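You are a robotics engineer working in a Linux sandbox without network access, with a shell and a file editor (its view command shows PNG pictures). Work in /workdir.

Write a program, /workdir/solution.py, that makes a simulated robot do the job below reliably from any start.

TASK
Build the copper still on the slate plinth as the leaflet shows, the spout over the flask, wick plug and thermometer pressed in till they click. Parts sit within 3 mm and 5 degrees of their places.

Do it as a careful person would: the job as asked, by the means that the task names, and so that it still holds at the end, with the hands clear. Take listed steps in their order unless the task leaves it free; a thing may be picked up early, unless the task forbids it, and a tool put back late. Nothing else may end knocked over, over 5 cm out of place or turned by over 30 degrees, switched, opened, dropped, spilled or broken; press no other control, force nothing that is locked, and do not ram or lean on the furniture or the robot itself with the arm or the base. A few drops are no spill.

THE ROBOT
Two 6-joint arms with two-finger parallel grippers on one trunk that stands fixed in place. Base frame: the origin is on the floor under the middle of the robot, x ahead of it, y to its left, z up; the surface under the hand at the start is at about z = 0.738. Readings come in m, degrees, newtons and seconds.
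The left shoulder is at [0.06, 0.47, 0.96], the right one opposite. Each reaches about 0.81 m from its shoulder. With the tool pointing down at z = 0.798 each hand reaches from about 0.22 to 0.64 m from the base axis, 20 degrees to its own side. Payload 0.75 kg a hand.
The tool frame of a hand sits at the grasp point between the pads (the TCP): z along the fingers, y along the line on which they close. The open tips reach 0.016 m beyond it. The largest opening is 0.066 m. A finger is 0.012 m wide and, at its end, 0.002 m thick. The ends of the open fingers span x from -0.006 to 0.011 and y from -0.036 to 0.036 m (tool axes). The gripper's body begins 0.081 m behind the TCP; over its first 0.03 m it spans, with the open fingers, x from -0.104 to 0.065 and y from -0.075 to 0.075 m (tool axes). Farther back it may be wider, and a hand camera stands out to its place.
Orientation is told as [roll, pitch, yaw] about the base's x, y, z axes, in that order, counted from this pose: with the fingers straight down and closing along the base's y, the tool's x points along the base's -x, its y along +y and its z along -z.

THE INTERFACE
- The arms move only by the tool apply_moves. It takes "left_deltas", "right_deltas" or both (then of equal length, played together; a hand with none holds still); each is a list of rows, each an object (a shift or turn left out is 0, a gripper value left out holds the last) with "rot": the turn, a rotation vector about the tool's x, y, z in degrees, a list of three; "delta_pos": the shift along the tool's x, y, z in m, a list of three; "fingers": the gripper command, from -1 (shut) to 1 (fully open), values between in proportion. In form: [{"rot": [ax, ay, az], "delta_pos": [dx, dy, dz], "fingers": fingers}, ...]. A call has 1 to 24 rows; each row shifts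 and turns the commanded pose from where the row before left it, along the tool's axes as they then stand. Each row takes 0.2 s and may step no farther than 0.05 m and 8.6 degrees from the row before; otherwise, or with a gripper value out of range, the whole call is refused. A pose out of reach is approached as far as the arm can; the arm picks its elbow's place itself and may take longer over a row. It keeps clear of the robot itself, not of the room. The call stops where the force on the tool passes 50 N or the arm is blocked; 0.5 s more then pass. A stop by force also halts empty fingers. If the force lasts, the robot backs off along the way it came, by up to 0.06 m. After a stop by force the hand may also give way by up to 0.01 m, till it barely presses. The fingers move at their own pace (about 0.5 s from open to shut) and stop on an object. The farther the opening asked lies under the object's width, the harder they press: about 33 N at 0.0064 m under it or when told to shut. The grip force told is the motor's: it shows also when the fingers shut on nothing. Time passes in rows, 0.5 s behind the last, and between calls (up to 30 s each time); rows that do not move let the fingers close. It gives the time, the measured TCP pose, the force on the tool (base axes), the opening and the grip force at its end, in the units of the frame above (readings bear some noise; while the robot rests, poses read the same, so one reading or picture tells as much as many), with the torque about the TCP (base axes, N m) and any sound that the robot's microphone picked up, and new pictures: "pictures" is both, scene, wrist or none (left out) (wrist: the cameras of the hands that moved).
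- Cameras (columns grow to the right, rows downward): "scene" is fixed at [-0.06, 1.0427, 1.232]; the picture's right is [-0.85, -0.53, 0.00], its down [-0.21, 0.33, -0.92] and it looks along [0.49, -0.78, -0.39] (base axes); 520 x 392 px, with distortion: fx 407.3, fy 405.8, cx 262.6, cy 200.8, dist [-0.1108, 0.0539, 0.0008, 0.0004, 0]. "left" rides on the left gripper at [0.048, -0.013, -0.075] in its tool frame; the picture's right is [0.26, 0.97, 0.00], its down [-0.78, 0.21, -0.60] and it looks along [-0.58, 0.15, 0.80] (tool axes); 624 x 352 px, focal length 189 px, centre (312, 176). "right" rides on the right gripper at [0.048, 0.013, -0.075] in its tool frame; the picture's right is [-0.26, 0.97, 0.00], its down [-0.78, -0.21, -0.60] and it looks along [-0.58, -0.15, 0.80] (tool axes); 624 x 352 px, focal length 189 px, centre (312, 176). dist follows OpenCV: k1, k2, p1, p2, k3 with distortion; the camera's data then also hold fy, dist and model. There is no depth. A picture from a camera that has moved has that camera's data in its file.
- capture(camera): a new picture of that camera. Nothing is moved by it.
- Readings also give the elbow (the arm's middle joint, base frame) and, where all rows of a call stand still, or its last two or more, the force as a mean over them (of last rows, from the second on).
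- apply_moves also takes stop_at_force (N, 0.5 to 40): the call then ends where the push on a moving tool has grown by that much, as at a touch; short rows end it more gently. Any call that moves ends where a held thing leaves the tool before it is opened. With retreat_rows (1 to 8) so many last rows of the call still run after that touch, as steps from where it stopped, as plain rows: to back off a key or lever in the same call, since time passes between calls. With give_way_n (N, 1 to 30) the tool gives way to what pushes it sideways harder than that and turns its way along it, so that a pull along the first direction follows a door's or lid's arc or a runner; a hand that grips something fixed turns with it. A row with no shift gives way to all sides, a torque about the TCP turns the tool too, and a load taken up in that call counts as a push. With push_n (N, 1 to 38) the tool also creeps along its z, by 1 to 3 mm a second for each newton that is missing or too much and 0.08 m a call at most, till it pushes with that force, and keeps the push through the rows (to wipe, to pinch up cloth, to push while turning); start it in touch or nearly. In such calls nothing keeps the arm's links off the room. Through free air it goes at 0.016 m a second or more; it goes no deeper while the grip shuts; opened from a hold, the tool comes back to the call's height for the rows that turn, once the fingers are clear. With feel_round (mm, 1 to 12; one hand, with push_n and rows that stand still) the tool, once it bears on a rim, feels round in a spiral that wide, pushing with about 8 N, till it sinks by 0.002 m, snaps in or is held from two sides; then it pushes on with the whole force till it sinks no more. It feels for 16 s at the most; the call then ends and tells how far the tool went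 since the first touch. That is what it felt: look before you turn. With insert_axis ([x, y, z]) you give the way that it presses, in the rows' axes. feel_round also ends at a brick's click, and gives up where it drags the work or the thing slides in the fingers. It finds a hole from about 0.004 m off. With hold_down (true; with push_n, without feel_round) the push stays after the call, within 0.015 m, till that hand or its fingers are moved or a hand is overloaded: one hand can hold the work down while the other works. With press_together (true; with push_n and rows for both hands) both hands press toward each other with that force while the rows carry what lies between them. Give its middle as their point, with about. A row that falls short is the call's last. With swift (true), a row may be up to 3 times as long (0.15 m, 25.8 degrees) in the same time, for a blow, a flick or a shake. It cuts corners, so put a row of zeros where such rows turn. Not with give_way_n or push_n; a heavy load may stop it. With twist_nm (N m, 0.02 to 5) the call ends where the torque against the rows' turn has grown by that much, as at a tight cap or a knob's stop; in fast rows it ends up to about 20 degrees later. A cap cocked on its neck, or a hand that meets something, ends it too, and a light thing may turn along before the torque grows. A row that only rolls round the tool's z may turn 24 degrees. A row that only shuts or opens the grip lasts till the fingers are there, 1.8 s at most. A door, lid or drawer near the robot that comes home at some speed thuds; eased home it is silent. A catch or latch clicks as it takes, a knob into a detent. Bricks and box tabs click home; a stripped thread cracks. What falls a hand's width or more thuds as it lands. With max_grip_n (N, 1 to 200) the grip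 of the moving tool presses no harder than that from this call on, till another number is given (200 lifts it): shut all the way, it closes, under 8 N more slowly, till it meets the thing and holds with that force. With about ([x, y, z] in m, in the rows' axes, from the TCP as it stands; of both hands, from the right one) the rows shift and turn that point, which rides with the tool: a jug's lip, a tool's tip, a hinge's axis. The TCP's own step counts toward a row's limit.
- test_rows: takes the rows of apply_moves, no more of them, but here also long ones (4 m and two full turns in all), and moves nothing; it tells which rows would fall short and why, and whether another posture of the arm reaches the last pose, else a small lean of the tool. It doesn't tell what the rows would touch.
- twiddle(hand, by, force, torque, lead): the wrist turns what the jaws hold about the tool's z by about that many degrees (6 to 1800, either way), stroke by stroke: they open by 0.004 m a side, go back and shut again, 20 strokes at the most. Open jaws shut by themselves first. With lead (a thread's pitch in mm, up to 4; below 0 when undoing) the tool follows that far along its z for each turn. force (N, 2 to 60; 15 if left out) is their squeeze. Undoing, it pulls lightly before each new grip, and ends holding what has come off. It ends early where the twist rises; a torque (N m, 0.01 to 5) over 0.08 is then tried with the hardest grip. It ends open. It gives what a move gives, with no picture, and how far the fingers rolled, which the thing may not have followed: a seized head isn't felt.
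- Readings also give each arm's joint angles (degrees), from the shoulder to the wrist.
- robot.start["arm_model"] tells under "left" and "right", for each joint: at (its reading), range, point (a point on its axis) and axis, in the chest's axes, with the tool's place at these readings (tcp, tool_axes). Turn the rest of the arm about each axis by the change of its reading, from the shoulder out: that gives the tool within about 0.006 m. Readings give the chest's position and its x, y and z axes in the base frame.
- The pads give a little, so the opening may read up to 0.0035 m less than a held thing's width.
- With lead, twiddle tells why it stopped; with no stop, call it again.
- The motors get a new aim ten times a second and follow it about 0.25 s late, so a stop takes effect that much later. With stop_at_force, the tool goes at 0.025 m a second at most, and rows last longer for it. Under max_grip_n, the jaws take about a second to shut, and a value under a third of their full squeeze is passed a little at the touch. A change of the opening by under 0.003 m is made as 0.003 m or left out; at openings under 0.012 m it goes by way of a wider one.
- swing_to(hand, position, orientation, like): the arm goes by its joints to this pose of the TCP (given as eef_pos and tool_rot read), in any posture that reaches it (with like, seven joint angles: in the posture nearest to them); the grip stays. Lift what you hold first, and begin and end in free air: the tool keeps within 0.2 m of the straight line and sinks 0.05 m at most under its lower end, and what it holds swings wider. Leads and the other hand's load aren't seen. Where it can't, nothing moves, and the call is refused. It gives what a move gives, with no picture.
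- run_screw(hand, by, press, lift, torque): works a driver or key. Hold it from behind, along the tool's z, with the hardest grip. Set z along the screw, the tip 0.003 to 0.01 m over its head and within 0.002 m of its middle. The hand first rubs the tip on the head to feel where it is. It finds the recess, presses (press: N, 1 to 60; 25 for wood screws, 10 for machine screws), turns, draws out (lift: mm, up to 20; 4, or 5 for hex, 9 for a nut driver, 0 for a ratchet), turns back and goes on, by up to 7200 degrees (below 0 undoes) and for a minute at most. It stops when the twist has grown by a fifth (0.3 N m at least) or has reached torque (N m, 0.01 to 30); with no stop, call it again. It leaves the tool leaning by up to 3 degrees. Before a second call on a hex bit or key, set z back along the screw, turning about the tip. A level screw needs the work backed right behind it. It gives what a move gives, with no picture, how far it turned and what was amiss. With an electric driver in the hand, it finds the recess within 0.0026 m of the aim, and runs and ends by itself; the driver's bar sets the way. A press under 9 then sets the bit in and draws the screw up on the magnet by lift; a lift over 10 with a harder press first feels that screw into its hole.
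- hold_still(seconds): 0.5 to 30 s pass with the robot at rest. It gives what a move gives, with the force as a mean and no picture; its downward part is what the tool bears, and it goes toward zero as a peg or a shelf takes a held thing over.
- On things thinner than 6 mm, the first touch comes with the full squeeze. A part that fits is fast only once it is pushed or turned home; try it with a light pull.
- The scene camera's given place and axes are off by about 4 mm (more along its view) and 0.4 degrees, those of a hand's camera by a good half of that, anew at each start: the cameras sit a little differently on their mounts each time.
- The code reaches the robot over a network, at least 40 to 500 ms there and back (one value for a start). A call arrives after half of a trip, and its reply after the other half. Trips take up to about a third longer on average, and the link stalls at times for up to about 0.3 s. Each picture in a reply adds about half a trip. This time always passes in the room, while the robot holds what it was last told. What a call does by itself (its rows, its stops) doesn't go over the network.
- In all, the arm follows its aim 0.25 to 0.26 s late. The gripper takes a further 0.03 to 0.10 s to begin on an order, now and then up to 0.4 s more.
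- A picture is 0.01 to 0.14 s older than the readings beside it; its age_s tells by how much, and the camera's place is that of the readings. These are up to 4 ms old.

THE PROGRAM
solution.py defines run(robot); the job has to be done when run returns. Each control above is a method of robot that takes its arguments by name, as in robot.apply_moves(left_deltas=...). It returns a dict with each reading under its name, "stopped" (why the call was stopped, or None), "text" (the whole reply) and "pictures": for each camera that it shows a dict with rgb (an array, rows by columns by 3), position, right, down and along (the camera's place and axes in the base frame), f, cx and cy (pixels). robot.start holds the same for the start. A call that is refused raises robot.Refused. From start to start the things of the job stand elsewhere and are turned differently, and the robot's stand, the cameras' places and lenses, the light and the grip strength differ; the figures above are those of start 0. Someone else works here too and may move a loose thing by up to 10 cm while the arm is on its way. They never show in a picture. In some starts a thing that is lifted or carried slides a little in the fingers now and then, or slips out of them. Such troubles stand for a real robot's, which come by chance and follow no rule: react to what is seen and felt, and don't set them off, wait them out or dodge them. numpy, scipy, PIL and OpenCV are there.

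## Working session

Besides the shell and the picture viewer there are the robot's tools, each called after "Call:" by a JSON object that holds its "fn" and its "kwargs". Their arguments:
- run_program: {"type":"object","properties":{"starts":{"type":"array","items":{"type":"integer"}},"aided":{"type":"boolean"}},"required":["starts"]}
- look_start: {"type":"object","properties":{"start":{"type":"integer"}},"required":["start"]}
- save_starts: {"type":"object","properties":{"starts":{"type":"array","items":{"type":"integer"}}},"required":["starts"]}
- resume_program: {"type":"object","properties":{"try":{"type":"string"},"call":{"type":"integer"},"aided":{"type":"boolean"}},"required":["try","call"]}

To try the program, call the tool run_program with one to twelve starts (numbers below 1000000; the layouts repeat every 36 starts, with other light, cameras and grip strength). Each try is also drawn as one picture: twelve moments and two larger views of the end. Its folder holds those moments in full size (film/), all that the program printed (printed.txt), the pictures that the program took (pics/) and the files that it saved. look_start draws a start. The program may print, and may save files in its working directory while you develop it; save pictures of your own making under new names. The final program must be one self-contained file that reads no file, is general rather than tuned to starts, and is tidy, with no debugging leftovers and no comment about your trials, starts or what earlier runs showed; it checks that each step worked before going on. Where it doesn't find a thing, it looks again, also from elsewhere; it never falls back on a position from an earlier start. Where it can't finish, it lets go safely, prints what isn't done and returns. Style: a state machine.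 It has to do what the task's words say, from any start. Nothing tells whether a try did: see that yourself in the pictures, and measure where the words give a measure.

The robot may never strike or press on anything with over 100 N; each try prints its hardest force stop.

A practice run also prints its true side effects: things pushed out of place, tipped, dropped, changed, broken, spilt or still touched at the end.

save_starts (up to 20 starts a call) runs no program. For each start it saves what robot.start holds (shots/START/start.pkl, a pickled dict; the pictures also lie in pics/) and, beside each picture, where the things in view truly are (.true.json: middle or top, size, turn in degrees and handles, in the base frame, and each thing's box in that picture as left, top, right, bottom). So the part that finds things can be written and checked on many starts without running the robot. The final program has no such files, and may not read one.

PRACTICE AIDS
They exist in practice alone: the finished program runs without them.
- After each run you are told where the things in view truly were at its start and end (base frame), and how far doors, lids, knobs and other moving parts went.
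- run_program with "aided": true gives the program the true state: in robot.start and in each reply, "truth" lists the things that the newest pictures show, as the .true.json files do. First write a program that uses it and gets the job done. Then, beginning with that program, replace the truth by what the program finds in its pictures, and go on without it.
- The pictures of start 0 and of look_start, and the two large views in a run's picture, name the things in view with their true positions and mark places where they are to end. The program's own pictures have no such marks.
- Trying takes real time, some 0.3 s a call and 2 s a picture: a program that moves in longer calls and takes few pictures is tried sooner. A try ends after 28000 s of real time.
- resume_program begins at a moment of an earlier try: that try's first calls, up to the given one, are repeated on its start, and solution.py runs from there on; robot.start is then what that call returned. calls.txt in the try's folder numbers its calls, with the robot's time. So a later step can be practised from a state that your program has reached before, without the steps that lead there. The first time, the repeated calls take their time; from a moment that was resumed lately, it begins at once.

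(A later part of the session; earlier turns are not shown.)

```bash
cd /workdir && cat src/j_job.py
```

```text
# ---------------------------------------------------------------- the job

# Where the left hand takes pictures of the table (x, y, lean); the right hand's places are their mirror images.
SURVEY = [(0.26, 0.44, 0), (0.40, 0.42, 0), (0.53, 0.40, 10), (0.53, 0.20, 15), (0.50, 0.03, 28), (0.38, 0.02, 12),
          (0.39, 0.20, 0), (0.27, 0.04, 6), (0.26, 0.17, 0), (0.26, 0.30, 0)]
PLAINEST_FIRST = ["plinth", "boiler", "cooler", "coil", "pillar", "dome", "column", "burner", "holder", "pipe", "sieve",
                  "stove", "flask", "thermometer", "wick"]
ATTEMPTS = 10       # with one part
TROUBLES = 15       # in the whole job
CAUGHT = 7.6        # the gap over its seat (mm) under which a plug stands in its hole


def next_try(misses):
    """The offset (mm) at which a part most likely goes into its seat, after it bore on the rim at the misses."""
    spots = np.stack(np.meshgrid(*[np.linspace(-4, 4, 21)] * 2), -1).reshape(-1, 2)
    chance = np.exp(-0.5 * (spots ** 2).sum(1) / 1.1 ** 2) + 0.01
    for miss in misses:
        chance *= 1 - 0.85 * np.exp(-0.5 * ((spots - miss) ** 2).sum(1) / 0.9 ** 2)
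    return spots[np.argmax(np.exp(-0.5 * cdist(spots, spots) ** 2 / 0.9 ** 2) @ chance)]


class Job:
    """The state machine. Each state is a method that gives the next one."""

    def __init__(self, robot):
        self.world = World(robot)
        self.step = self.leg = self.spin = self.lead = self.home = None
        self.views, self.inspected, self.anchored, self.surveys = [], [], [], 0
        self.eyes, self.touches, self.unsure, self.slid = [], [], False, False
        self.attempts, self.troubles, self.fumbles, self.pushes = dict.fromkeys(SHAPES, 0), 0, 0, 0

    def run(self):
        """Goes through the states and tells what is left undone."""
        state, things = self.begin, self.world.things
        while state and self.troubles < 2 * TROUBLES:
            try:
                state = state()
            except (Trouble, ValueError, self.world.robot.Refused) as trouble:
                print("trouble:", trouble)
                state = self.recover
        missing = [step.name for step in STEPS if not (things[step.name].built and things[step.name].known)]
        print("Not in place: " + ", ".join(missing) if missing else "The still is built.")

    @property
    def part(self):
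        return self.world.things[self.step.name]

    # Getting about.

    def space(self, arm, *partner_at):
        world = self.world
        return Space(world, arm, arm.opening, world.bodies(arm.load), arm.load, [world.other(arm).angles, *partner_at])

    def go(self, arm, angles):
        """Takes the arm to the joint angles. Where it is hemmed in, the other arm makes room, or less clearance has to do."""
        other = self.world.other(arm)
        for care in (1.0, 0.3):
            if self.go_to_any(self.space(arm), [angles], care):
                return
            if not other.load and self.go_to_any(self.space(other), [REST], care) and self.go_to_any(self.space(arm), [angles], care):
                return
        raise Trouble(f"the {arm.hand} arm finds no free way")

    def park(self, arm):
        if np.abs(arm.angles - REST).max() > 8:
            self.go(arm, REST)

    def go_to_any(self, space, choices, care=1.0):
        """Takes the arm to the first of the joint angles to which there is a way; False if there is none."""
        for q in islice(choices, 12):
            route = space.route(q, care)
            if route is not None:
                space.arm.travel(route)
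                return True
        return False

    def watch(self, space, point, slant, others):
        """Takes the arm to where its camera shows the point; False if there is no such place."""
        screens = [b for b in space.bodies if b.shape.distance(apply(inv(b.T), point[None]), 1.0)[0] > 0.035]

        def shows(eye):
            aside = unit(np.cross(UP, point - eye)) * 0.015
            return (not hidden(eye, point + np.array([-aside, 0 * aside, aside]), screens).any() and
                    (cdist(np.linspace(eye, point, 20)[:17], space.partner[:, :3]) - space.partner[:, 3]).min() > 0.004)

        return self.go_to_any(space, (q for q, eye in islice(viewpoints(space, point, slant, others), 150) if shows(eye)))

    # The states that find things.

    def begin(self):
        """Measures the cameras' mounts and takes the arms to rest."""
        for arm in self.world.arms:
            arm.grip(WIDEST)
            measured = self.world.measure_mount(arm)
            self.park(arm)
            if not measured:
                self.world.measure_mount(arm)
        return self.survey

    def survey(self):
        """Takes pictures from all over the table; after a search in vain, with the hands turned another way."""
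        world, swivel = self.world, (15, 80, -50)[self.surveys % 3]
        self.views, self.inspected, self.surveys, self.unsure = [], [], self.surveys + 1, False
        for arm, side in zip(world.arms, (1, -1)):
            self.park(world.other(arm))
            arm.grip(WIDEST)
            for x, y, lean in SURVEY:
                spot, space = np.array([x, side * y, world.floor + 0.225]), self.space(arm)
                away = heading(spot - arm.shoulder)
                T = pose(spot, rot(2, away) @ rot(1, 180 - lean) @ rot(2, away + side * swivel))
                choices = arm.solve_near(np.array([shifted(T, rise * UP) for rise in (0, 0.06, 0.12)]), REST)
                if self.go_to_any(space, (q for q in choices if np.isfinite(q).all() and space.gaps(q[None]).min() >= FAR)):
                    self.views.append(world.picture(arm))
            self.park(arm)
        return self.calibrate

    def calibrate(self):
        """Ties each arm to the plinth, which tells how far it is off its readings."""
        world = self.world
        for arm in world.arms[::-1] * 2:
            views = [view for view in self.views if view.arm is arm]
            if arm not in self.anchored:
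                arm.hue = table_hue(views, world.floor)
            for view in views:
                judge_colours(view, world.floor)
            if arm not in self.anchored and anchor(world, views):
                self.anchored.append(arm)
        return self.review if len(self.anchored) == 2 else self.survey if self.surveys < 6 else self.finish

    def review(self):
        """Forgets the things that the pictures don't show where they were, unless they are built in."""
        doubted = self.world.review(self.views)
        built = [thing for thing in self.world.things.values() if thing.built and thing.known and thing not in doubted]
        for thing in doubted:
            thing.known = thing.built and any(np.linalg.norm((other.T - thing.T)[:2, 3]) < 0.006 and
                                              (ORDER[other.name] > ORDER[thing.name] or thing.shape.radius < 0.035)
                                              for other in built)
        return self.search

    def homes(self, thing):
        """The poses that a thing has when it sits in another, each with that other."""
        things = self.world.things
        homes = [(seat_pose(self.world, step), things[step.base]) for step in STEPS
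                 if step.name == thing.name and self.attempts[step.name]]
        if thing.name == "pipe":
            homes.append((things["holder"].T @ PIPE_IN_HOLDER, things["holder"]))
        return [(T, base) for T, base in homes if base.known]

    def was_inspected(self, body):
        return any(np.linalg.norm(body.middle - spot) < 0.025 for spot in self.inspected)

    def locate(self, finder, thing):
        """Takes in where the thing is, if the views show that for sure; else gives the finds worth a closer look."""
        world, leads = self.world, []
        for T, base in self.homes(thing):
            body = thing.body.at(T)
            views = nearest(self.views, body)
            found = world.stray(body, views, T) or body
            if support(found, views, world.bodies(thing)) > (0.33 if found is body else 0.4):
                world.put(thing, found.T, scatter(1, 0.7), base)
                return []
            leads.append(Find(1.0, body, 0.2))
        rests, finds = resting_poses(thing.name), []
        for ways in (rests,) if thing.shape.radius < 0.025 else (rests[:1], rests[1:] * (self.surveys > 1 or thing.moved)):
            finds = sorted(finds + finder.finds(thing, ways, 3 + 3 * self.surveys), key=lambda find: -find.merit)
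            for find in finds:
                close = self.was_inspected(find.body)
                if close:
                    views = nearest(self.views, find.body)
                    find.body, find.support = orient(world, find.body, ways or rests[:1], views)
                    if find.merit < 0.175 and self.surveys > 1:
                        find.body, find.support = prop(find.body, views, world.bodies(thing))
                rivals = [other.merit for other in finds if np.linalg.norm(other.body.middle - find.body.middle) > 0.02]
                plain = upright(find.body.T) and thing.name != "wick" and find.merit > 1.3 * max(rivals, default=0)
                sharp = find.support > 0.41 and (find.contrast > 0.08 or thing.name == "flask")
                if (close or plain) and (sharp or find.merit > (0.175 if close else 0.215)):
                    world.put(thing, find.body.T, scatter(3, 0.1, 0.2, 3) if upright(find.body.T) else scatter(2, 3, 0.7, 6))
                    thing.built = False
                    return []
        return [find for find in leads + finds if find.merit > 0.07 / self.surveys and not self.was_inspected(find.body)]

    def search(self):
        """Looks in the pictures for all things whose place is not known."""
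        world, leads = self.world, []
        missing = [world.things[name] for name in PLAINEST_FIRST if not world.things[name].known]
        finder = Finder(world, self.views)
        for thing in missing:
            leads += self.locate(finder, thing)
        if any(thing.known for thing in missing):
            world.review(self.views)
            return self.search
        world.ground = Ground(finder)
        if leads and len(self.inspected) < 3 + 2 * self.surveys:
            self.lead = max(leads, key=lambda find: find.merit * find.body.shape.radius ** 0.3).body
            return self.inspect
        self.views = []
        return self.choose

    def inspect(self):
        """Takes close pictures of a place where a thing may be."""
        world, spot, eyes = self.world, self.lead.middle, []
        arm = min(world.arms, key=lambda each: np.linalg.norm(each.shoulder - spot))
        self.inspected.append(spot)
        self.park(world.other(arm))
        space = self.space(arm)
        space.floor += max(thing.shape.high[2] for thing in world.things.values() if not thing.known)
        while len(eyes) < 3 and self.watch(space, spot, 62, eyes):
            self.views.append(world.look(arm)[0])
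            judge_colours(self.views[-1], world.floor)
            eyes.append(arm.camera.T[:3, 3])
        return self.search

    # The states that build.

    def choose(self):
        """Picks the next step of the leaflet and plans the next move for it."""
        world, things = self.world, self.world.things
        self.leg, self.eyes = None, []
        self.step = next((step for step in STEPS if not (things[step.name].built and things[step.name].known)), None)
        if self.step is None or self.attempts[self.step.name] >= ATTEMPTS or self.troubles >= TROUBLES:
            return self.finish
        if self.unsure or not (self.part.known and things["plinth"].known):
            return self.survey if self.surveys < 4 else self.finish
        self.fumbles = 0
        for arm in world.arms:
            arm.snapped = False
        aside, height, lean = self.misplacement()
        if self.step.clicks and aside < 3.2 and height < min(self.step.depth + 1.5, 11) and lean < 16 and self.pushes < 3:
            return self.push_home
        self.leg = self.preparation() or plan(world, self.step)
        self.step, self.surveys = self.leg.step, 0
        self.attempts[self.step.name] += 1
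        return self.approach

    def preparation(self):
        """A move that has to come before the step: the empty plinth comes nearer, or a part goes out of the way."""
        world, plinth = self.world, self.world.things["plinth"]
        if self.attempts["plinth"] < ATTEMPTS and not any(thing.known and thing.parent is plinth for thing in world.things.values()):
            leg = plan_tow(world, world.table.T @ self.home if plinth.moved else plinth.T)
            if leg:
                return leg
        for later in in_the_way(world, self.step):
            if self.attempts[later.name] < 3:
                with suppress(Trouble):
                    return plan(world, later, aside=True)
        return None

    def see_part(self, arm, slack=None):
        """Looks at the part, which may have moved within the slack."""
        if not self.world.look(arm, {self.part: slack})[1].get(self.part):
            raise Trouble(f"the {self.part.name} is not where it was")

    def misplacement(self):
        """How far the part is off its seat: aside and in height (mm), and by lean or turn (degrees)."""
        T, seat = self.part.T, seat_pose(self.world, self.step)
        off = (T - seat)[:3, 3] / MM
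        return math.hypot(*off[:2]), abs(off[2]), max(angle_between(T[:3, k], seat[:3, k]) for k in (2, 0)[:1 + self.step.keyed])

    def approach(self):
        """Goes over the part and sees that it is still there."""
        world, part, arm = self.world, self.part, self.leg.arm
        self.park(world.other(arm))
        arm.grip(open_for(self.step))
        planned, self.eyes = part.body.middle, [arm]
        self.go(arm, arm.reach(shifted(part.T @ self.leg.grip, pick_rise(self.step, part.T) * UP), self.leg.pick))
        self.see_part(arm, scatter(8, 1, 0.3, 10))
        if np.linalg.norm(part.body.middle - planned) > 0.008:
            return self.choose
        return self.tow if part.name == "plinth" else self.poise

    def shut(self):
        arm = self.leg.arm
        arm.grip(0.0)
        if not -5.5 < arm.opening / MM - self.step.width < 2.5:
            raise Trouble(f"the fingers missed the {self.step.name}")

    def tow(self):
        """Takes the plinth by a ring and slides it nearer."""
        world, step, plinth, arm = self.world, self.step, self.part, self.leg.arm
        arm.line(shifted(plinth.T @ self.leg.grip, 0.008 * UP))
        self.see_part(arm)
        arm.settle(shifted(plinth.T @ self.leg.grip, 0.004 * UP), pad_point(step), 1.0)
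        arm.sink(pad_point(step), 0.012)
        arm.relax()
        self.shut()
        self.home, plinth.moved = self.home if plinth.moved else plinth.local, True
        start, end, lag = arm.T, self.target() @ inv(plinth.T) @ arm.T, np.zeros(3)
        for share in (0.25, 0.5, 0.75, 0.95, 1.0):
< truncated lines 291-357 >
...rn self.carry

    def target(self):
        leg = self.leg
        return leg.onto.T @ leg.goal if leg and not leg.final else seat_pose(self.world, self.step)

    def goal(self, gap=0.0, aside=(0, 0)):
        """The tool's pose that holds the part so many mm over and beside its target."""
        return shifted(self.target() @ self.spin @ inv(self.part.local), np.r_[aside, gap] * MM)

    def carry(self):
        """Takes the part over its target."""
        world, step, leg, arm = self.world, self.step, self.leg, self.leg.arm
        rise = (pick_rise if leg.onto is world.table else seat_rise)(step, self.target())
        self.spin, leg.place = plan_carry(world, step, arm, self.target(), rise)
        self.go(arm, arm.reach(self.goal(rise / MM), leg.place))
        world.look(arm)
        return self.set_down if leg.onto is world.table else self.align

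    def feet(self):
        """The points of the held part that have to meet its seat, in the tool frame."""
        return apply(self.part.local, PIPE_FEET if self.step.name == "pipe" else np.zeros((1, 3)))

    def foot(self):
        return self.feet().mean(0)

    def offset(self):
        """Where the feet of the held part are, from their goal (mm); the highest one tells the height."""
        offsets = (apply(self.leg.arm.T, self.feet()) - apply(self.goal(), self.feet())) / MM
        return np.r_[offsets.mean(0)[:2], offsets[:, 2].max()]

    def look_with_all(self, touched=False):
        """Looks with each camera that is on the work. What the part is to go on has to be there, but may give way to a touch."""
        world, onto, feet = self.world, self.leg.onto, apply(self.leg.arm.T, self.feet())
        root = world.things["plinth"] if self.leg.final else onto
        for thing in world.things.values():
            if touched and thing.built and abs(flat(feet - thing.T[:3, 3])).min() < 0.01:
                world.loosen(thing, scatter(0.5, 0.1))
        seen = [world.look(eye, {root: scatter(6, 0, 0, 5)})[1] for eye in self.eyes]
        told = [each.get(thing) for each in seen for thing in [onto] + [root] * touched]
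        if False in told and True not in told:
            raise Trouble(f"the {onto.name} is not where it was")

    def post_helper(self):
        """Takes the other hand to where its camera sees the farthest foot over its seat, from a new side."""
        world, arm = self.world, self.leg.arm
        helper, rim = world.other(arm), apply(self.goal(self.step.depth + 3), self.feet()[-1])
        if self.watch(self.space(helper, self.leg.place), rim, 25, [self.eyes[-1].camera.T[:3, 3]]):
            self.eyes = [arm, helper]
            world.look(helper)

    def align(self):
        """Brings the part down close to its seat, with both cameras on it."""
        step, arm = self.step, self.leg.arm
        self.eyes, self.touches, self.slid = [arm], [], False
        self.world.other(arm).grip(WIDEST)
        self.post_helper()
        for gap in [step.depth + step.over + 9] + [step.depth + 9] * (step.over > 10):
            arm.line(self.goal(gap), pace=0.3)
            arm.settle(self.goal(gap), self.foot(), 1.2, 2.5)
            self.look_with_all()
        if len(self.feet()) > 1:
            self.post_helper()
        return self.insert

    def hover(self, gap, level, aside, across, **options):
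        """Holds the part at that gap so that the shoulder alone will take it to aside at that level (all mm)."""
        arm = self.leg.arm
        slope = arm.slope(self.foot())
        arm.settle(self.goal(gap, aside + slope * (gap - level)), self.foot(), across, 1.6,
                   0.35 if self.step.name == "pipe" else 0.8, slope, **options)

    def sink_to(self, gap):
        return self.leg.arm.sink(self.foot(), (self.offset()[2] - gap) * MM)

    def insert(self):
        """Lines the part up just over its seat and takes it past the rim."""
        step, arm = self.step, self.leg.arm
        aside = next_try(self.touches)
        arm.line(self.goal(step.depth + 7, aside + 7 * arm.slope(self.foot())), pace=0.2)
        arm.follow([arm.angles + [0, 0.3, 0, 0, 0, 0]], pace=0.2)
        self.look_with_all()
        self.hover(step.depth + 4, step.depth, aside, 0.45)
        bears = self.sink_to(-5 if step.clicks else step.depth - 3)
        trail = (arm.trail - apply(self.goal(), self.foot())) / MM
        self.touches.append(trail[np.argmax(trail[:, 2] < max(step.depth, trail[-1, 2]) + 0.8), :2])
        if bears and step.clicks:
            return self.press
        return self.lower if self.offset()[2] < step.depth - 3 else self.retry

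    def retry(self):
        """The part bore on the rim: lifts it for a try a little to the side."""
        step = self.step
        self.leg.arm.line(self.goal(max(self.offset()[2], step.depth) + 9), pace=0.3)
        if len(self.touches) > 9:
            raise Trouble(f"the {step.name} does not go in")
        self.look_with_all(touched=True)
        if len(self.touches) % 3 == 0:
            self.post_helper()
        return self.insert

    def lower(self):
        """Lowers the part in its seat, using its play to keep the whole build true to the leaflet."""
        world, step, arm = self.world, self.step, self.leg.arm

        def aside():
            off = (drawn_place(world, step) - self.target())[:2, 3] / MM * self.leg.final
            off -= step.settling * unit((arm.T[:3, 3] - arm.shoulder)[:2])
            return off * min(1.0, 1.1 / (np.linalg.norm(off) + 1e-9))

        while self.offset()[2] > 7:
            gap = self.offset()[2]
            arm.line(self.goal(max(gap - 9, 3.5), aside()), pace=0.15, learn=False)
            if self.offset()[2] > gap - 1.5 and self.sink_to(gap - 3):
                return self.retry
        self.look_with_all(touched=True)
        if self.offset()[2] > 8.5:
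            return self.retry
        arm.settle(self.goal(1.3, aside()), self.foot(), 0.35, 1.0, 0.7, tries=9, learn=False)
        self.sink_to(2.2)
        return self.release if self.offset()[2] < min(0.55 * step.depth, 5) else self.retry

    def snapped(self):
        return self.step.clicks and any(arm.snapped for arm in self.world.arms)

    def bear_down(self, arm, point, anchor):
        """Presses harder and harder at a point (in the tool frame), under the anchor pose; tells the force before each push."""
        for _ in range(24):
            if max(arm.bearing(), np.linalg.norm(arm.wrench[:3]) - 2) > 40 or np.linalg.norm((arm.T - anchor)[:2, 3]) > 0.007:
                break
            yield arm.bearing()
            arm.push(2.0 if arm.load else 3.5, apply(arm.T, point), anchor)

    def press(self):
        """Presses the held plug into its hole while it stays upright. Let go half way in, the wick springs out:
        where the grip on it slides early, it is set in anew with a light push."""
        world, step, arm, light = self.world, self.step, self.leg.arm, self.slid
        anchor = self.goal(step.depth, self.touches[-1])
        for force in self.bear_down(arm, self.foot(), anchor):
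            gap = self.offset()[2]
            keels = gap < 5 and np.linalg.norm((arm.T - anchor)[:2, 3]) > 0.14 * step.band * MM
            if self.snapped() or keels or force > (6 if light else np.interp(gap, *step.bears)):
                break
        if self.snapped():
            return self.release
        felt = self.offset()[2]
        self.slid |= step.name == "wick" and felt < 5 and arm.bearing() < 15
        world.loosen(self.part, sliding(arm, 1.0, 0.5, 0.2, 1.5) * (1 + 8 * self.slid))
        self.look_with_all(touched=True)
        if self.slid == light and (felt + self.offset()[2]) / 2 < CAUGHT:
            return self.release
        arm.relax()
        return self.retry

    def push_home(self):
        """Presses a plug from above with the finger tips, which draw it upright, till it has clicked and sits flat."""
        world, step, part = self.world, self.step, self.part
        self.attempts[step.name] += 1
        self.pushes += 1
        arm, q = plan_push(world, step)
        R = forward(arm.shoulder, q)[:3, :3]
        tip = FINGER_TIP[0] + (FINGER_TIP[1] - FINGER_TIP[0]) * ramp(R[2, 0], 0.12, -0.12)

        def over(gap, drawn=0.4):
            head = apply(part.T, step.head * MM * UP)
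            return pose(head + drawn * (seat_pose(world, step)[:3, 3] - head) * [1, 1, 0] + gap * MM * UP - R @ tip, R)

        self.eyes = [arm]
        self.park(world.other(arm))
        self.go(arm, arm.reach(over(25), q))
        self.see_part(arm)
        arm.grip(PUSHING_OPENING)
        arm.line(over(12), pace=0.3)
        arm.settle(over(11), tip, 0.7, 2.0, 1.5)
        arm.line(over(3), pace=0.2)
        arm.settle(over(2.5), tip, 0.8, 1.5, 1.5, learn=False)
        arm.sink(tip, 0.012)
        after = 0
        for force in self.bear_down(arm, tip, over(0, 1.0)):
            after += self.snapped()
            if after > 3 and force > 22:
                break
        arm.relax()
        arm.line(over(25), pace=0.3)
        arm.grip(open_for(step))
        if self.snapped():
            world.put(part, seat_pose(world, step), scatter(0.2, 0.4), world.things[step.base])
        world.loosen(part, scatter(0.2, 0.2, 2.5))
        return self.check

    def set_down(self):
        """Puts the part on the table, to grip it anew."""
        arm = self.leg.arm
        arm.line(self.goal(7), pace=0.3)
        self.hover(4.5, 0, np.zeros(2), 2.0)
        if not self.sink_to(-8):
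            raise Trouble(f"nothing bears the {self.step.name}")
        self.eyes = [arm]
        return self.release

    def release(self):
        """Lets go and draws the fingers up."""
        world, step, part, arm = self.world, self.step, self.part, self.leg.arm
        arm.relax()
        arm.grip(open_for(step))
        world.leave(arm, self.leg.onto)
        world.loosen(part, scatter(0.6, 1.5, 2.0, 0.5))
        if part.parent is world.table:
            world.lay(part)
        if self.leg.final:
            seat = seat_pose(world, step)
            square = pose(seat[:3, 3], turn_between(part.T[:3, 2], seat[:3, 2]) @ part.T[:3, :3])
            world.tie(part, part.parent, square, seat[:3, 3], scatter(0.2, 0.4, 2.5, 100) if step.clicks else scatter(1.2, 0.1, 0.2, 100))
        arm.line(shifted(arm.T, pick_rise(step, part.T) * UP), pace=0.3)
        return self.check

    def see_spout(self, view):
        """Makes sure which way the cooler's spout points; from elsewhere, if the view doesn't show it."""
        arm, eyes = view.arm, []
        while not find_spout(self.world, view) and len(eyes) < 3:
            eyes.append(view.camera[:3, 3])
            self.watch(self.space(arm), apply(self.part.T, SPOUT.middle), 68, eyes)
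            view, _ = self.world.look(arm)

    def check(self):
        """Sees that the part sits as it should."""
        world, step, part = self.world, self.step, self.part
        looks = [world.look(eye) for eye in self.eyes]
        moved = world.stray(part.body, [view for view, _ in looks], self.target())
        if moved:
            world.put(part, moved.T, scatter(2.5, 1.5), part.parent)
            looks = [world.look(eye) for eye in self.eyes]
            if part.parent is world.table:
                world.lay(part)
        if not any(seen.get(part) for _, seen in looks) and not self.snapped():
            raise Trouble(f"the {part.name} has not stayed where it was put")
        if step.name == "cooler" and self.leg.final:
            self.see_spout(looks[0][0])
        aside, height, lean = self.misplacement()
        part_off, seat_off = (np.linalg.norm((T - drawn_place(world, step))[:2, 3]) / MM for T in (part.T, seat_pose(world, step)))
        true_enough = part_off < max(2.2, seat_off + 0.3) or self.attempts[step.name] >= 3
        part.built = self.snapped() if step.clicks else max(aside, height) < 2.8 and lean < 3.5 and true_enough
        pushes = 3 if lean > 3.5 else step.name == "wick"       # the wick can click in askew by too little to be seen
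        return self.push_home if self.snapped() and self.pushes < pushes else self.choose

    # The states after a mishap, and the last one.

    def recover(self):
        """Frees the hands, to look where things are now."""
        world = self.world
        self.troubles, self.fumbles, self.unsure = self.troubles + 1, self.fumbles + 1, True
        for arm in world.arms:
            if arm.holds() and self.fumbles < 4 and not self.is_down():
                return self.put_aside
        for arm in self.eyes:
            with suppress(Trouble):
                self.let_go(arm)
        if self.eyes and self.snapped():
            world.put(self.part, seat_pose(world, self.step), scatter(0.3, 0.5), world.things[self.step.base])
            self.part.built = True
        elif self.eyes:
            self.part.known = self.part.built
        self.leg, self.eyes = None, []
        return self.survey if self.troubles < TROUBLES and self.surveys < 3 else self.finish

    def is_down(self):
        """Whether the held part is in its seat or on the table, where it can be let go."""
        aside, height, _ = self.misplacement()
        return self.snapped() or self.part.body.bottom < self.world.floor + 0.006 or aside < 5 and height < min(self.step.depth - 2, 10)

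    def let_go(self, arm):
        """Opens the fingers, with whatever they hold let down on what is under it, and draws them up."""
        if arm.load:
            self.world.leave(arm, self.world.table)
            with suppress(Trouble):
                arm.relax()
                if arm.opening > 2 * MM and not self.is_down():
                    arm.sink(np.zeros(3), self.part.body.bottom - self.world.floor)
        arm.grip(max(arm.opening, open_for(self.step)))
        if self.space(arm).gaps(arm.angles[None]).min() < 0.02:
            arm.line(shifted(arm.T, pick_rise(self.step, self.part.T) * UP), pace=0.3)

    def put_aside(self):
        """Chooses a free spot for the held part, to begin with it afresh."""
        world, step, leg = self.world, self.step, self.leg
        self.eyes = [leg.arm]
        with suppress(Trouble):
            self.park(world.other(leg.arm))
        for rest, onto in rests(world, STEPS[ORDER[step.name]]):
            if leg.final or np.linalg.norm(rest - self.target()) > 0.02:
                with suppress(Trouble):
                    plan_carry(world, step, leg.arm, rest, pick_rise(step, rest))
                    leg.goal, leg.onto = inv(onto.T) @ rest, onto
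                    aside, height, _ = self.misplacement()
                    return self.lift if aside < 10 and height < step.depth + step.over else self.carry
        raise Trouble(f"there is no free spot for the {step.name}")

    def finish(self):
        """Takes the hands clear."""
        for arm in self.world.arms * 2:
            with suppress(Trouble):
                self.park(arm)
        return None


def run(robot):
    Job(robot).run()
```

```bash
cd /workdir && cat src/f_arm.py
```

```text
# ---------------------------------------------------------------- the arms

SHOULDER = {"left": np.array([0.06, 0.47, 0.96]), "right": np.array([0.06, -0.47, 0.96])}
UPPER_ARM, FOREARM, HAND = np.array([0.06, 0.0, 0.3]), 0.3, 0.1998
Q_LOW = np.array([-125.0, -70.0, 20.0, -167.0, -97.0, -167.0])
Q_HIGH = np.array([125.0, 68.5, 168.0, 167.0, 118.0, 167.0])
SHOULDER_END, ELBOW_END = 69.9, 15.5
REST = np.array([0.0, -45.0, 125.0, 0.0, 70.0, 0.0])
STIFFNESS = np.array([4.0, 6.0, 5.0, 1.3, 1.5, 1.0])        # N m per degree
JERK = np.array([0.08, 0.15, 0.18, 0.18, 0.18, 0.1])        # degrees by which a short joint move lands off
SHARED_LEAD = np.array([0.5, 0.0, 0.4, 0.8, 0.6, 0.6])      # how far a joint's leads for both ways change together
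WIDEST = 0.066
STATES = 2 * 15 + 6 * (len(SHAPES) + 3)

# One finger in the tool frame, with y counted outward from its pad.
FINGER_TIP = np.array([(-1, 0, 16), (8.2, 0, 16), (-1, 3, 16), (8.2, 3.5, 16)]) * MM
FINGER_HEEL = np.array([(-25.4, 6.5, -53), (18.9, 5, -34.5), (-25.4, 25, -53), (18.9, 23.7, -34.5)]) * MM
FINGER_ROOT = np.array([(x, y, z) for y in (6, 26) for x, z in
                        ((19, -34), (25.8, -44), (25.5, -53), (18.3, -75), (-18.3, -75), (-24, -53))]) * MM
FINGER_POINTS = np.vstack([FINGER_TIP + s * (FINGER_HEEL - FINGER_TIP) for s in (0, .08, .18, .3, .45, .7, 1)]
                          + [FINGER_ROOT])
# Balls (x, y, z, radius) that fill the right hand's body; the left hand is its mirror image.
HAND_BALLS = np.array([(-80, 0, -115, 33), (-45, 0, -105, 22), (54, 14, -84, 14), (35, 14, -85, 8),
                       *[(0, y, -97, 30) for y in (-44, -15, 15, 44)],
                       (0, 0, -135, 36), (0, 0, -170, 34), (0, 0, -200, 36)]) * MM


def both_fingers(points, opening):
    return [(points + [0, opening / 2, 0]) * [1, side, 1] for side in (1, -1)]


def links(q):
    """Elbow, wrist and tool pose as seen from the shoulder, and the joints' axes (q in degrees, any leading shape)."""
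    waist = rot(2, q[..., 0])
    fore = waist @ rot(1, q[..., 1] + q[..., 2])
    rolled = fore @ rot(2, q[..., 3])
    R = rolled @ rot(1, q[..., 4]) @ rot(2, q[..., 5])
    elbow = waist @ rot(1, q[..., 1]) @ UPPER_ARM
    wrist = elbow + FOREARM * fore[..., 2]
    T = np.zeros(q.shape[:-1] + (4, 4))
    T[..., :3, :3], T[..., :3, 3], T[..., 3, 3] = R, wrist + HAND * R[..., 2], 1.0
    axes = np.stack([waist[..., 2], waist[..., 1], waist[..., 1], fore[..., 2], rolled[..., 1], R[..., 2]], -2)
    return elbow, wrist, T, axes


def forward(shoulder, q):
    T = links(q)[2]
    T[..., :3, 3] += shoulder
    return T


def lever(q):
    """How far the wrist stands out from the shoulder."""
    return np.linalg.norm(links(q)[1][..., :2], axis=-1)


def joint_jacobian(shoulder, q, point):
    """Shift of a point on the tool and turn of the tool, per degree of each joint."""
    elbow, wrist, _, axes = links(q)
    levers = point - shoulder - np.array([0 * elbow] * 2 + [elbow] + [wrist] * 3)
    return np.vstack([np.cross(axes, levers).T, axes.T]) * math.radians(1)


def inverse(shoulder, T):
    """Joint angles for tool poses, for both ways of the wrist (axis -2); nan where out of reach."""
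    R = T[..., :3, :3]
    w = T[..., :3, 3] - HAND * R[..., 2] - shoulder
    d, upper = np.linalg.norm(w, axis=-1), np.linalg.norm(UPPER_ARM)
    waist = np.degrees(np.arctan2(w[..., 1], w[..., 0]))
    lean = np.arctan2(np.hypot(w[..., 0], w[..., 1]), w[..., 2])
    with np.errstate(invalid="ignore"):
        lift = lean - np.arccos((upper ** 2 + d * d - FOREARM ** 2) / (2 * upper * d))
        fore = np.degrees(lean + np.arccos((FOREARM ** 2 + d * d - upper ** 2) / (2 * FOREARM * d)))
    lift = np.degrees(lift - math.atan2(UPPER_ARM[0], UPPER_ARM[2]))
    M = np.swapaxes(rot(2, waist) @ rot(1, fore), -1, -2) @ R
    first = np.degrees(np.arctan2(M[..., 1, 2], M[..., 0, 2]))
    bend = np.degrees(np.arccos(np.clip(M[..., 2, 2], -1, 1)))
    last = np.degrees(np.arctan2(M[..., 2, 1], -M[..., 2, 0]))
    return np.stack([np.stack([waist, lift, fore - lift, wrap(first + flip), side * bend, wrap(last + flip)], -1)
                     for side, flip in ((1, 0), (-1, 180))], -2)


def shortfall(reply):
    """Why a move has not got to its end, if it hasn't."""
    return reply["stopped"] or ("out of reach" if "out of reach" in reply["text"] else None)


class Trouble(Exception):
    """A step did not work."""


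class Arm:
    """One arm. Its joints truly stand some degrees off their readings; they are soft and stick,
    so the command has to lead them. Angles and poses given to it are true ones."""

    def __init__(self, robot, hand, index):
        self.robot, self.hand, self.index = robot, hand, slice(index, index + 15)
        self.errors = np.zeros(15)      # joint offsets, their part that goes with the posture, the shoulder's shift
        self.lead = np.array([[0.2, 0.0, 0.6, 0.4, 0.4, 0.4], [-0.2, -1.5, -0.6, -0.4, -0.4, -0.4]])
        self.way, self.snapped = np.zeros(6), False
        self.adrift = True              # the commanded pose is not known
        self.rounding = np.eye(4)       # by what the rounded rows have left the commanded pose off the aim
        self.shunned = []               # postures in which it fell short
        self.trail = []                 # the places that were passed when it last sank
        self.balls = HAND_BALLS * [1, -1 if hand == "left" else 1, 1, 1]
        self.read(robot.start)
        self.aim = self.came_from = self.settled_at = self.q
        self.camera = self.hue = self.load = None
        self.held = 0.0                 # the opening at which the load was gripped

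    # What the arm's readings and estimated errors give.

    def read(self, reply):
        """Takes in the readings; the joint angles are sharpened by the finer reading of the TCP."""
        hand, side = self.hand, -1 if self.hand == "left" else 1
        self.opening = reply[hand + "_grip_width"]
        self.snapped |= any(sound in str(reply.get("heard")) for sound in ("snap", "click"))
        self.wrench = np.r_[reply[hand + "_ft_force"], reply[hand + "_moment"]]
        q = np.array(reply[hand + "_joint angles"])[[0, 1, 3, 4, 5, 6]] * [side, 1, 1, side, 1, side]
        R = Rotation.from_euler("xyz", reply[hand + "_tool_rot"], degrees=True).as_matrix() * [-1, 1, -1]
        T = forward(SHOULDER[hand], q)
        weight = np.repeat([1 / (0.05 * MM), 1 / math.radians(0.05)], 3)
        J = joint_jacobian(SHOULDER[hand], q, T[:3, 3]) * weight[:, None]
        miss = np.r_[reply[hand + "_eef_pos"] - T[:3, 3], rotvec(R @ T[:3, :3].T)] * weight
        self.q = q + np.linalg.solve(J.T @ J + np.eye(6) / 0.05 ** 2, J.T @ miss)
        self.correct(0.0)

    def correct(self, change):
        self.errors += change
        self.bias = self.errors[:6] + self.errors[6:12]
        self.shoulder = SHOULDER[self.hand] + self.errors[12:]
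        self.angles = self.q + self.bias
        self.T = forward(self.shoulder, self.angles)

    def holds(self):
        return self.load is not None and self.opening > self.held - 5 * MM

    def jacobian(self, pivot):
        J, joints = np.zeros((6, STATES)), joint_jacobian(self.shoulder, self.angles, pivot)
        J[:, self.index] = np.hstack([joints, joints, np.eye(6, 3)])
        return J

    def solve(self, T):
        """Joint angles for tool poses, for both ways of the wrist; nan where they are out of range."""
        q = inverse(self.shoulder, T)
        return np.where(((q - self.bias > Q_LOW) & (q - self.bias < Q_HIGH)).all(-1, keepdims=True), q, np.nan)

    def solve_near(self, T, near):
        """Joint angles for tool poses with the wrist bent the way it is in near."""
        return self.solve(T)[..., int(near[4] < 0), :]

    def body_balls(self, q):
        """Middles and radii of the balls that fill the hand and the arm."""
        elbow, wrist, T, _ = links(q)
        hand = self.balls[:, :3] @ np.swapaxes(T[..., :3, :3], -1, -2) + T[..., None, :3, 3]
        s = np.linspace(0, 0.86, 7)[:, None]
        arm = [elbow[..., None, :] + s * (wrist - elbow)[..., None, :], (0.4 + 0.6 * s[::2]) * elbow[..., None, :]]
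        return np.concatenate([hand] + arm, -2) + self.shoulder, np.r_[self.balls[:, 3], np.full(11, 0.04)]

    def fingers(self):
        """The convex pieces of both fingers, in the base frame."""
        return [apply(self.T, finger) for piece in (np.vstack([FINGER_TIP, FINGER_HEEL]), FINGER_ROOT)
                for finger in both_fingers(piece, self.opening)]

    # Moving.

    def send(self, rows, **options):
        reply = self.robot.apply_moves(**{self.hand + "_deltas": rows}, **options)
        self.read(reply)
        if shortfall(reply):
            self.aim, self.adrift = self.q, True
        return reply

    def command(self, aims, pace=1.0):
        """Sends the commanded joint angles through the aims. The shoulder lifts the stretched arm slowly, or it would stall."""
        if self.adrift:
            with suppress(Trouble):
                self.swing(self.angles)
        rows, q0, told = [], self.aim, links(self.aim)[2] @ self.rounding
        for q1 in np.clip(aims, [-174, -100, ELBOW_END, -174, -104, -174], [174, SHOULDER_END, 177, 174, 125, 174]):
            rough, levers = links(np.linspace(q0, q1, 12))[2], lever(np.linspace(q0, q1, 12))
            length = np.linalg.norm(np.diff(rough[:, :3, 3], axis=0), axis=1).max()
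            angle = max(np.linalg.norm(rotvec(a[:3, :3].T @ b[:3, :3])) for a, b in zip(rough, rough[1:]))
            moving = max(length / 0.045, math.degrees(angle) / 8, np.abs(q1 - q0).max() / 11 / 9, 1e-4) / pace
            lifting = (q0 - q1)[1] / 11 / (0.7 + 8 * ramp(levers[:-1], 0.53, 0.38))
            along = np.r_[0, np.cumsum(np.maximum(moving, lifting))]
            qs = q0 + np.outer(np.interp(np.linspace(0, along[-1], math.ceil(along[-1]) + 1), along, np.arange(12) / 11), q1 - q0)
            for q, T in zip(qs[1:], links(qs[1:])[2]):
                step = inv(told) @ T
                shift, turning = step[:3, 3].round(4), np.degrees(rotvec(step)).round(2)
                told = told @ pose(shift, turn(np.radians(turning)))
                rows.append((q, inv(T) @ told, {"delta_pos": shift.tolist(), "rot": turning.tolist()}))
            q0 = q1
        for i in range(0, len(rows), 24):
            batch = rows[i:i + 24]
            self.aim, self.rounding, _ = batch[-1]
            reason = shortfall(self.send([row for _, _, row in batch]))
            if reason:
                self.give_up(reason)

    def give_up(self, reason):
        self.aim, self.adrift = self.q, True
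        if "left the tool" not in reason:
            self.shunned.append(self.angles)
        raise Trouble(f"the {self.hand} arm fell short ({reason})")

    def swing(self, angles):
        """Goes to the angles by the robot's own joint move, which also passes a straight wrist."""
        q, side = angles - self.bias, -1 if self.hand == "left" else 1
        T = forward(SHOULDER[self.hand], q)
        turned = Rotation.from_matrix(T[:3, :3] * [-1, 1, -1]).as_euler("xyz", degrees=True)
        like = np.insert(q * [side, 1, 1, side, 1, side], 2, 0.0)
        try:
            self.read(self.robot.swing_to(hand=self.hand, position=T[:3, 3].tolist(), orientation=turned.tolist(),
                                          like=like.tolist()))
        except self.robot.Refused as refusal:
            raise Trouble(f"the {self.hand} arm could not swing ({refusal})")
        self.aim, self.rounding, self.way, self.adrift = q, np.eye(4), np.zeros(6), False

    def follow(self, path, pace=1.0, learn=True):
        """Moves the joints through the path of angles. Each command leads its joint by what that needs;
        the command of a joint that is to stay rests midway between its two leads."""
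        aims, way = [], None
        q = self.came_from = self.q
        for target in np.array(path) - self.bias:
            before, way = way, np.sign(target - q) * (np.abs(target - q) > 0.4 * JERK)
            lead = np.where(way == 0, self.lead.mean(0), np.where(way > 0, *self.lead))
            if before is None or (way != before).any():
                aims.append(q + lead)
            q = np.where(way == 0, q, target)
            aims.append(q + lead)
        self.command(aims, pace)
        self.way = way
        if learn:
            self.learn()

    def learn(self):
        """Notes by how much the joints trail their command after a move through free air."""
        for j, (lead, moved) in enumerate(zip(np.clip(self.aim - self.q, -3.5, 3.5), self.q - self.came_from)):
            way = self.way[j] or np.sign(moved) * (abs(moved) > JERK[j])
            k = int(way < 0)
            change = lead - self.lead[k, j]
            if way and abs(moved) > 0.06:
                self.lead[k, j] += change * (0.8 if abs(moved) > 3 else 0.5)
                self.lead[1 - k, j] += change * SHARED_LEAD[j] * (0.8 if abs(moved) > 3 else 0.2)
            elif change * way > 0:
                self.lead[k, j] += 0.7 * change
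        self.lead = -np.sort(-self.lead, axis=0)

    def travel(self, route):
        for q in route:
            bends = self.q[4], q[4] - self.bias[4]
            if min(bends) > 4 or max(bends) < -4:
                self.follow([q])
                if self.angles[1] > q[1] + 2.5:
                    self.follow([q], pace=0.1)
            else:
                for piece in np.linspace(self.angles, q, 2 + int(np.abs(q - self.angles).max() / 60))[1:]:
                    self.swing(piece)
            if np.linalg.norm(links(self.angles)[1] - links(q)[1]) > 0.04:
                self.give_up("it does not follow")
            self.adrift |= np.abs(np.delete(self.aim - self.q, 1)).max() > 5

    def reach(self, goal, near):
        """The joint angles, not far from near, that come closest to a pose within their ranges and with a bent wrist."""
        low, high = Q_LOW - [0, 0, 3.5, 4, 4, 4], Q_HIGH + [0, 0.5, 4, 4, 4, 4]
        (low if near[4] > self.bias[4] else high)[4] = math.copysign(5.0, near[4] - self.bias[4])

        def misfit(q):
            T = forward(self.shoulder, q + self.bias)
            return np.r_[(T - goal)[:3, 3] / MM, np.degrees(rotvec(T @ inv(goal))) * [1, 1, 0.4], (q + self.bias - near) / 80]

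        found = least_squares(misfit, np.clip(near - self.bias, low, high), bounds=(low, high), ftol=1e-4)
        if np.abs(found.fun).max() > 6:
            raise Trouble(f"the {self.hand} arm does not reach")
        return found.x + self.bias

    def line(self, goal, pace=0.5, learn=True):
        """Takes the tool straight to a pose nearby."""
        start, path = self.T, [self.angles]
        length = np.linalg.norm(self.miss(goal, start[:3, 3]) * [1, 1, 1, 0.1, 0.1, 0.1])
        for share in np.linspace(0, 1, 2 + int(length / 0.012))[1:]:
            path.append(self.reach(blend(start, goal, share), path[-1]))
        self.follow(path[1:], pace, learn)

    def miss(self, goal, point):
        """The step that would take the tool to the goal, told at a point that rides with the tool."""
        carried = goal @ inv(self.T)
        return np.r_[apply(carried, point) - point, rotvec(carried)]

    def settle(self, goal, point, across, upright=1.5, lean=0.8, slope=(0, 0), tries=12, learn=True):
        """Corrects the pose by the fewest joints that do it, till a point (in the tool frame) is in its place.

        The tolerances are in mm and degrees; across counts from a line of that slope through the place."""
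        weight = np.diag(1 / np.array([across * MM] * 2 + [upright * MM] + [math.radians(lean)] * 3))
        weight[:2, 2] = -weight[0, 0] * np.array(slope)
        for attempt in range(tries):
            miss = weight @ self.miss(goal, apply(self.T, point))
            if max(math.hypot(*miss[:2]), abs(miss[2]), np.linalg.norm(miss[3:])) < 1 + attempt / tries:
                break
            J = weight @ joint_jacobian(self.shoulder, self.angles, apply(self.T, point))
            choices = []
            for mask in range(1, 64):
                A = J * [mask >> j & 1 for j in range(6)]
                dq = np.linalg.solve(A.T @ A + np.eye(6) * 0.05, A.T @ miss)
                if (np.abs(dq) > 0.4 * JERK).any():
                    choices.append((np.sum((miss - A @ dq) ** 2) + 0.6 * np.sum((A * JERK) ** 2) + 0.05 * dq @ dq, mask, dq))
            if choices:
                self.follow([self.angles + min(choices)[2]], learn=learn)

    def slope(self, point):
        """How far aside a point (in the tool frame) goes for each unit that the shoulder alone lifts it."""
        way = joint_jacobian(self.shoulder, self.angles, apply(self.T, point))[:3, 1]
        return way[:2] / way[2]

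    def bearing(self):
        """The upward force on the tool, as the shoulder's motor tells it."""
        way = joint_jacobian(self.shoulder, self.angles, self.T[:3, 3])[:, 1]
        return way @ self.wrench / way[2]

    def sink(self, point, drop):
        """Lowers a point (in the tool frame) by the shoulder alone. True if it bears on something before that."""
        low, aim, forces = apply(self.T, point)[2] - drop, self.q + self.lead.mean(0), []
        over, self.trail = 0.0, [apply(self.T, point)]
        while self.trail[-1][2] > low:
            if over > 1.0 or over > 0.45 and forces[-1] > min(forces) + 2.0:
                return True
            aim[1] = self.q[1] + self.lead[0, 1] + max(over, -0.1) + 0.26
            self.command([aim.copy()], pace=0.2)
            over = aim[1] - self.q[1] - self.lead[0, 1]
            forces.append(self.bearing())
            self.trail.append(apply(self.T, point))
        return False

    def push(self, force, point, anchor):
        """Presses down harder by so many newtons at a point, and steers the tool back over the anchor pose.

        The waist is left alone: it would stick under the load and then jump."""
        J = joint_jacobian(self.shoulder, self.angles, point)
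        miss = self.miss(anchor, point) * [1, 1, 0, 1, 1, 1]
        weighted = J * np.repeat([1, 0.15], 3)[:, None]
        back = np.linalg.solve(weighted.T @ weighted + 2e-7 * np.eye(6), weighted.T @ (miss * np.repeat([1, 0.15], 3)))
        self.command([self.aim - force * J[2] / math.radians(1) / STIFFNESS + np.r_[0, 0.7 * back[1:]]], pace=0.4)

    def relax(self):
        """Takes the push off."""
        self.command([self.q + self.lead.mean(0)], pace=0.3)

    def grip(self, opening):
        self.send([{"fingers": float(np.clip(2 * opening / WIDEST - 1, -1, 1))}])
```

```bash
cd /workdir && cat wr.py; python wr.py wick 056 | cut -c1-260 | grep -E "216|222" | head -40
```

```text
# wr.py name base first: true gap / tilt through press and release
import glob,re,sys,pickle,numpy as np
name={'wick':'wick plug','thermometer':'round thermometer'}[sys.argv[1]]
for f in sorted(glob.glob('runs/0[2-9]*/dev.txt')):
    run=f.split('/')[1]
    if int(run[:3])<int(sys.argv[2]): continue
    txt=open(f).read(); ns=[int(x) for x in re.findall(r'press %s call \d+(?:.*\n)(?:  .*\n)*release %s call (\d+)'%(sys.argv[1],sys.argv[1]),txt)]
    if not ns: continue
    try: L={n:(k,r) for n,_,k,r in pickle.load(open(f.replace('dev.txt','log.pkl'),'rb'))}
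    except Exception: continue
    for n in ns:
        h='left' if 'left_deltas' in L[n+1][0] else 'right'; T={}; o=[]; last=None
        n0=max(int(x) for x in re.findall(r'insert %s call (\d+)'%sys.argv[1],txt)+[min(L)] if int(x)<=n)
        for m in sorted(L):
            if m>n+3: break
            T.update({t['name']:t for t in L[m][1].get('truth') or []})
            if m<n0 or name not in T or 'brass burner' not in T: continue
            z=(T[name]['centre'][2]-T['brass burner']['centre'][2])*1e3-(19.4 if 'wick' in name else 238.8); s=f"{z:.0f}t{T[name]['tilt']}"
            if m>n: o.append('|'+s)
            elif z<(9 if 'wick' in name else 12):
                F=L[m][1][h+'_ft_force'][2]
                if s!=last: o.append(s+f':{F:.0f}')
                else: o[-1]=o[-1].split('-')[0]+f'-{F:.0f}'
                last=s
        r=L[n][1][h+'_tool_rot']; lean=np.degrees(np.arccos(np.cos(np.radians(r[0]))*np.cos(np.radians(r[1]))))
        print(run[:3],run[9:],f'lean{lean:.0f}',*o)
056 216 lean0 9t2:0-1 8t2:1-3 7t2:5 6t2:7 6t4:10 5t7:11 5t8:10-13 |6t8 |-24t89 |-24t90
057 216 lean1 8t4:2-5 8t3:6 7t1:9 5t22:11-10 4t22:6 |4t22 |-41t62 |-44t90
060 216 lean1 8t1:1-3 7t1:4 6t1:6-6 |6t1 |8t3 |8t3
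065 222 lean66 8t2:4 7t2:6-7 6t2:8-8 |7t2 |4t54 |-44t90
070 222 lean60 8t1:3-3 9t1:2 8t0:4 7t0:5-6 6t0:10-10 |6t0 |4t56 |4t56
071 222 lean65 6t2:9 6t3:11-11 6t4:11 6t3:11-14 5t3:16 4t3:16-16 |4t3 |5t8 |5t8
072 216 lean1 6t2:9 6t4:10 5t7:10-11 |6t7 |-19t24 |-44t90
073 216 lean2 8t2:2-1 7t2:4-5 5t2:11-11 |5t2 |7t26 |-44t90
```

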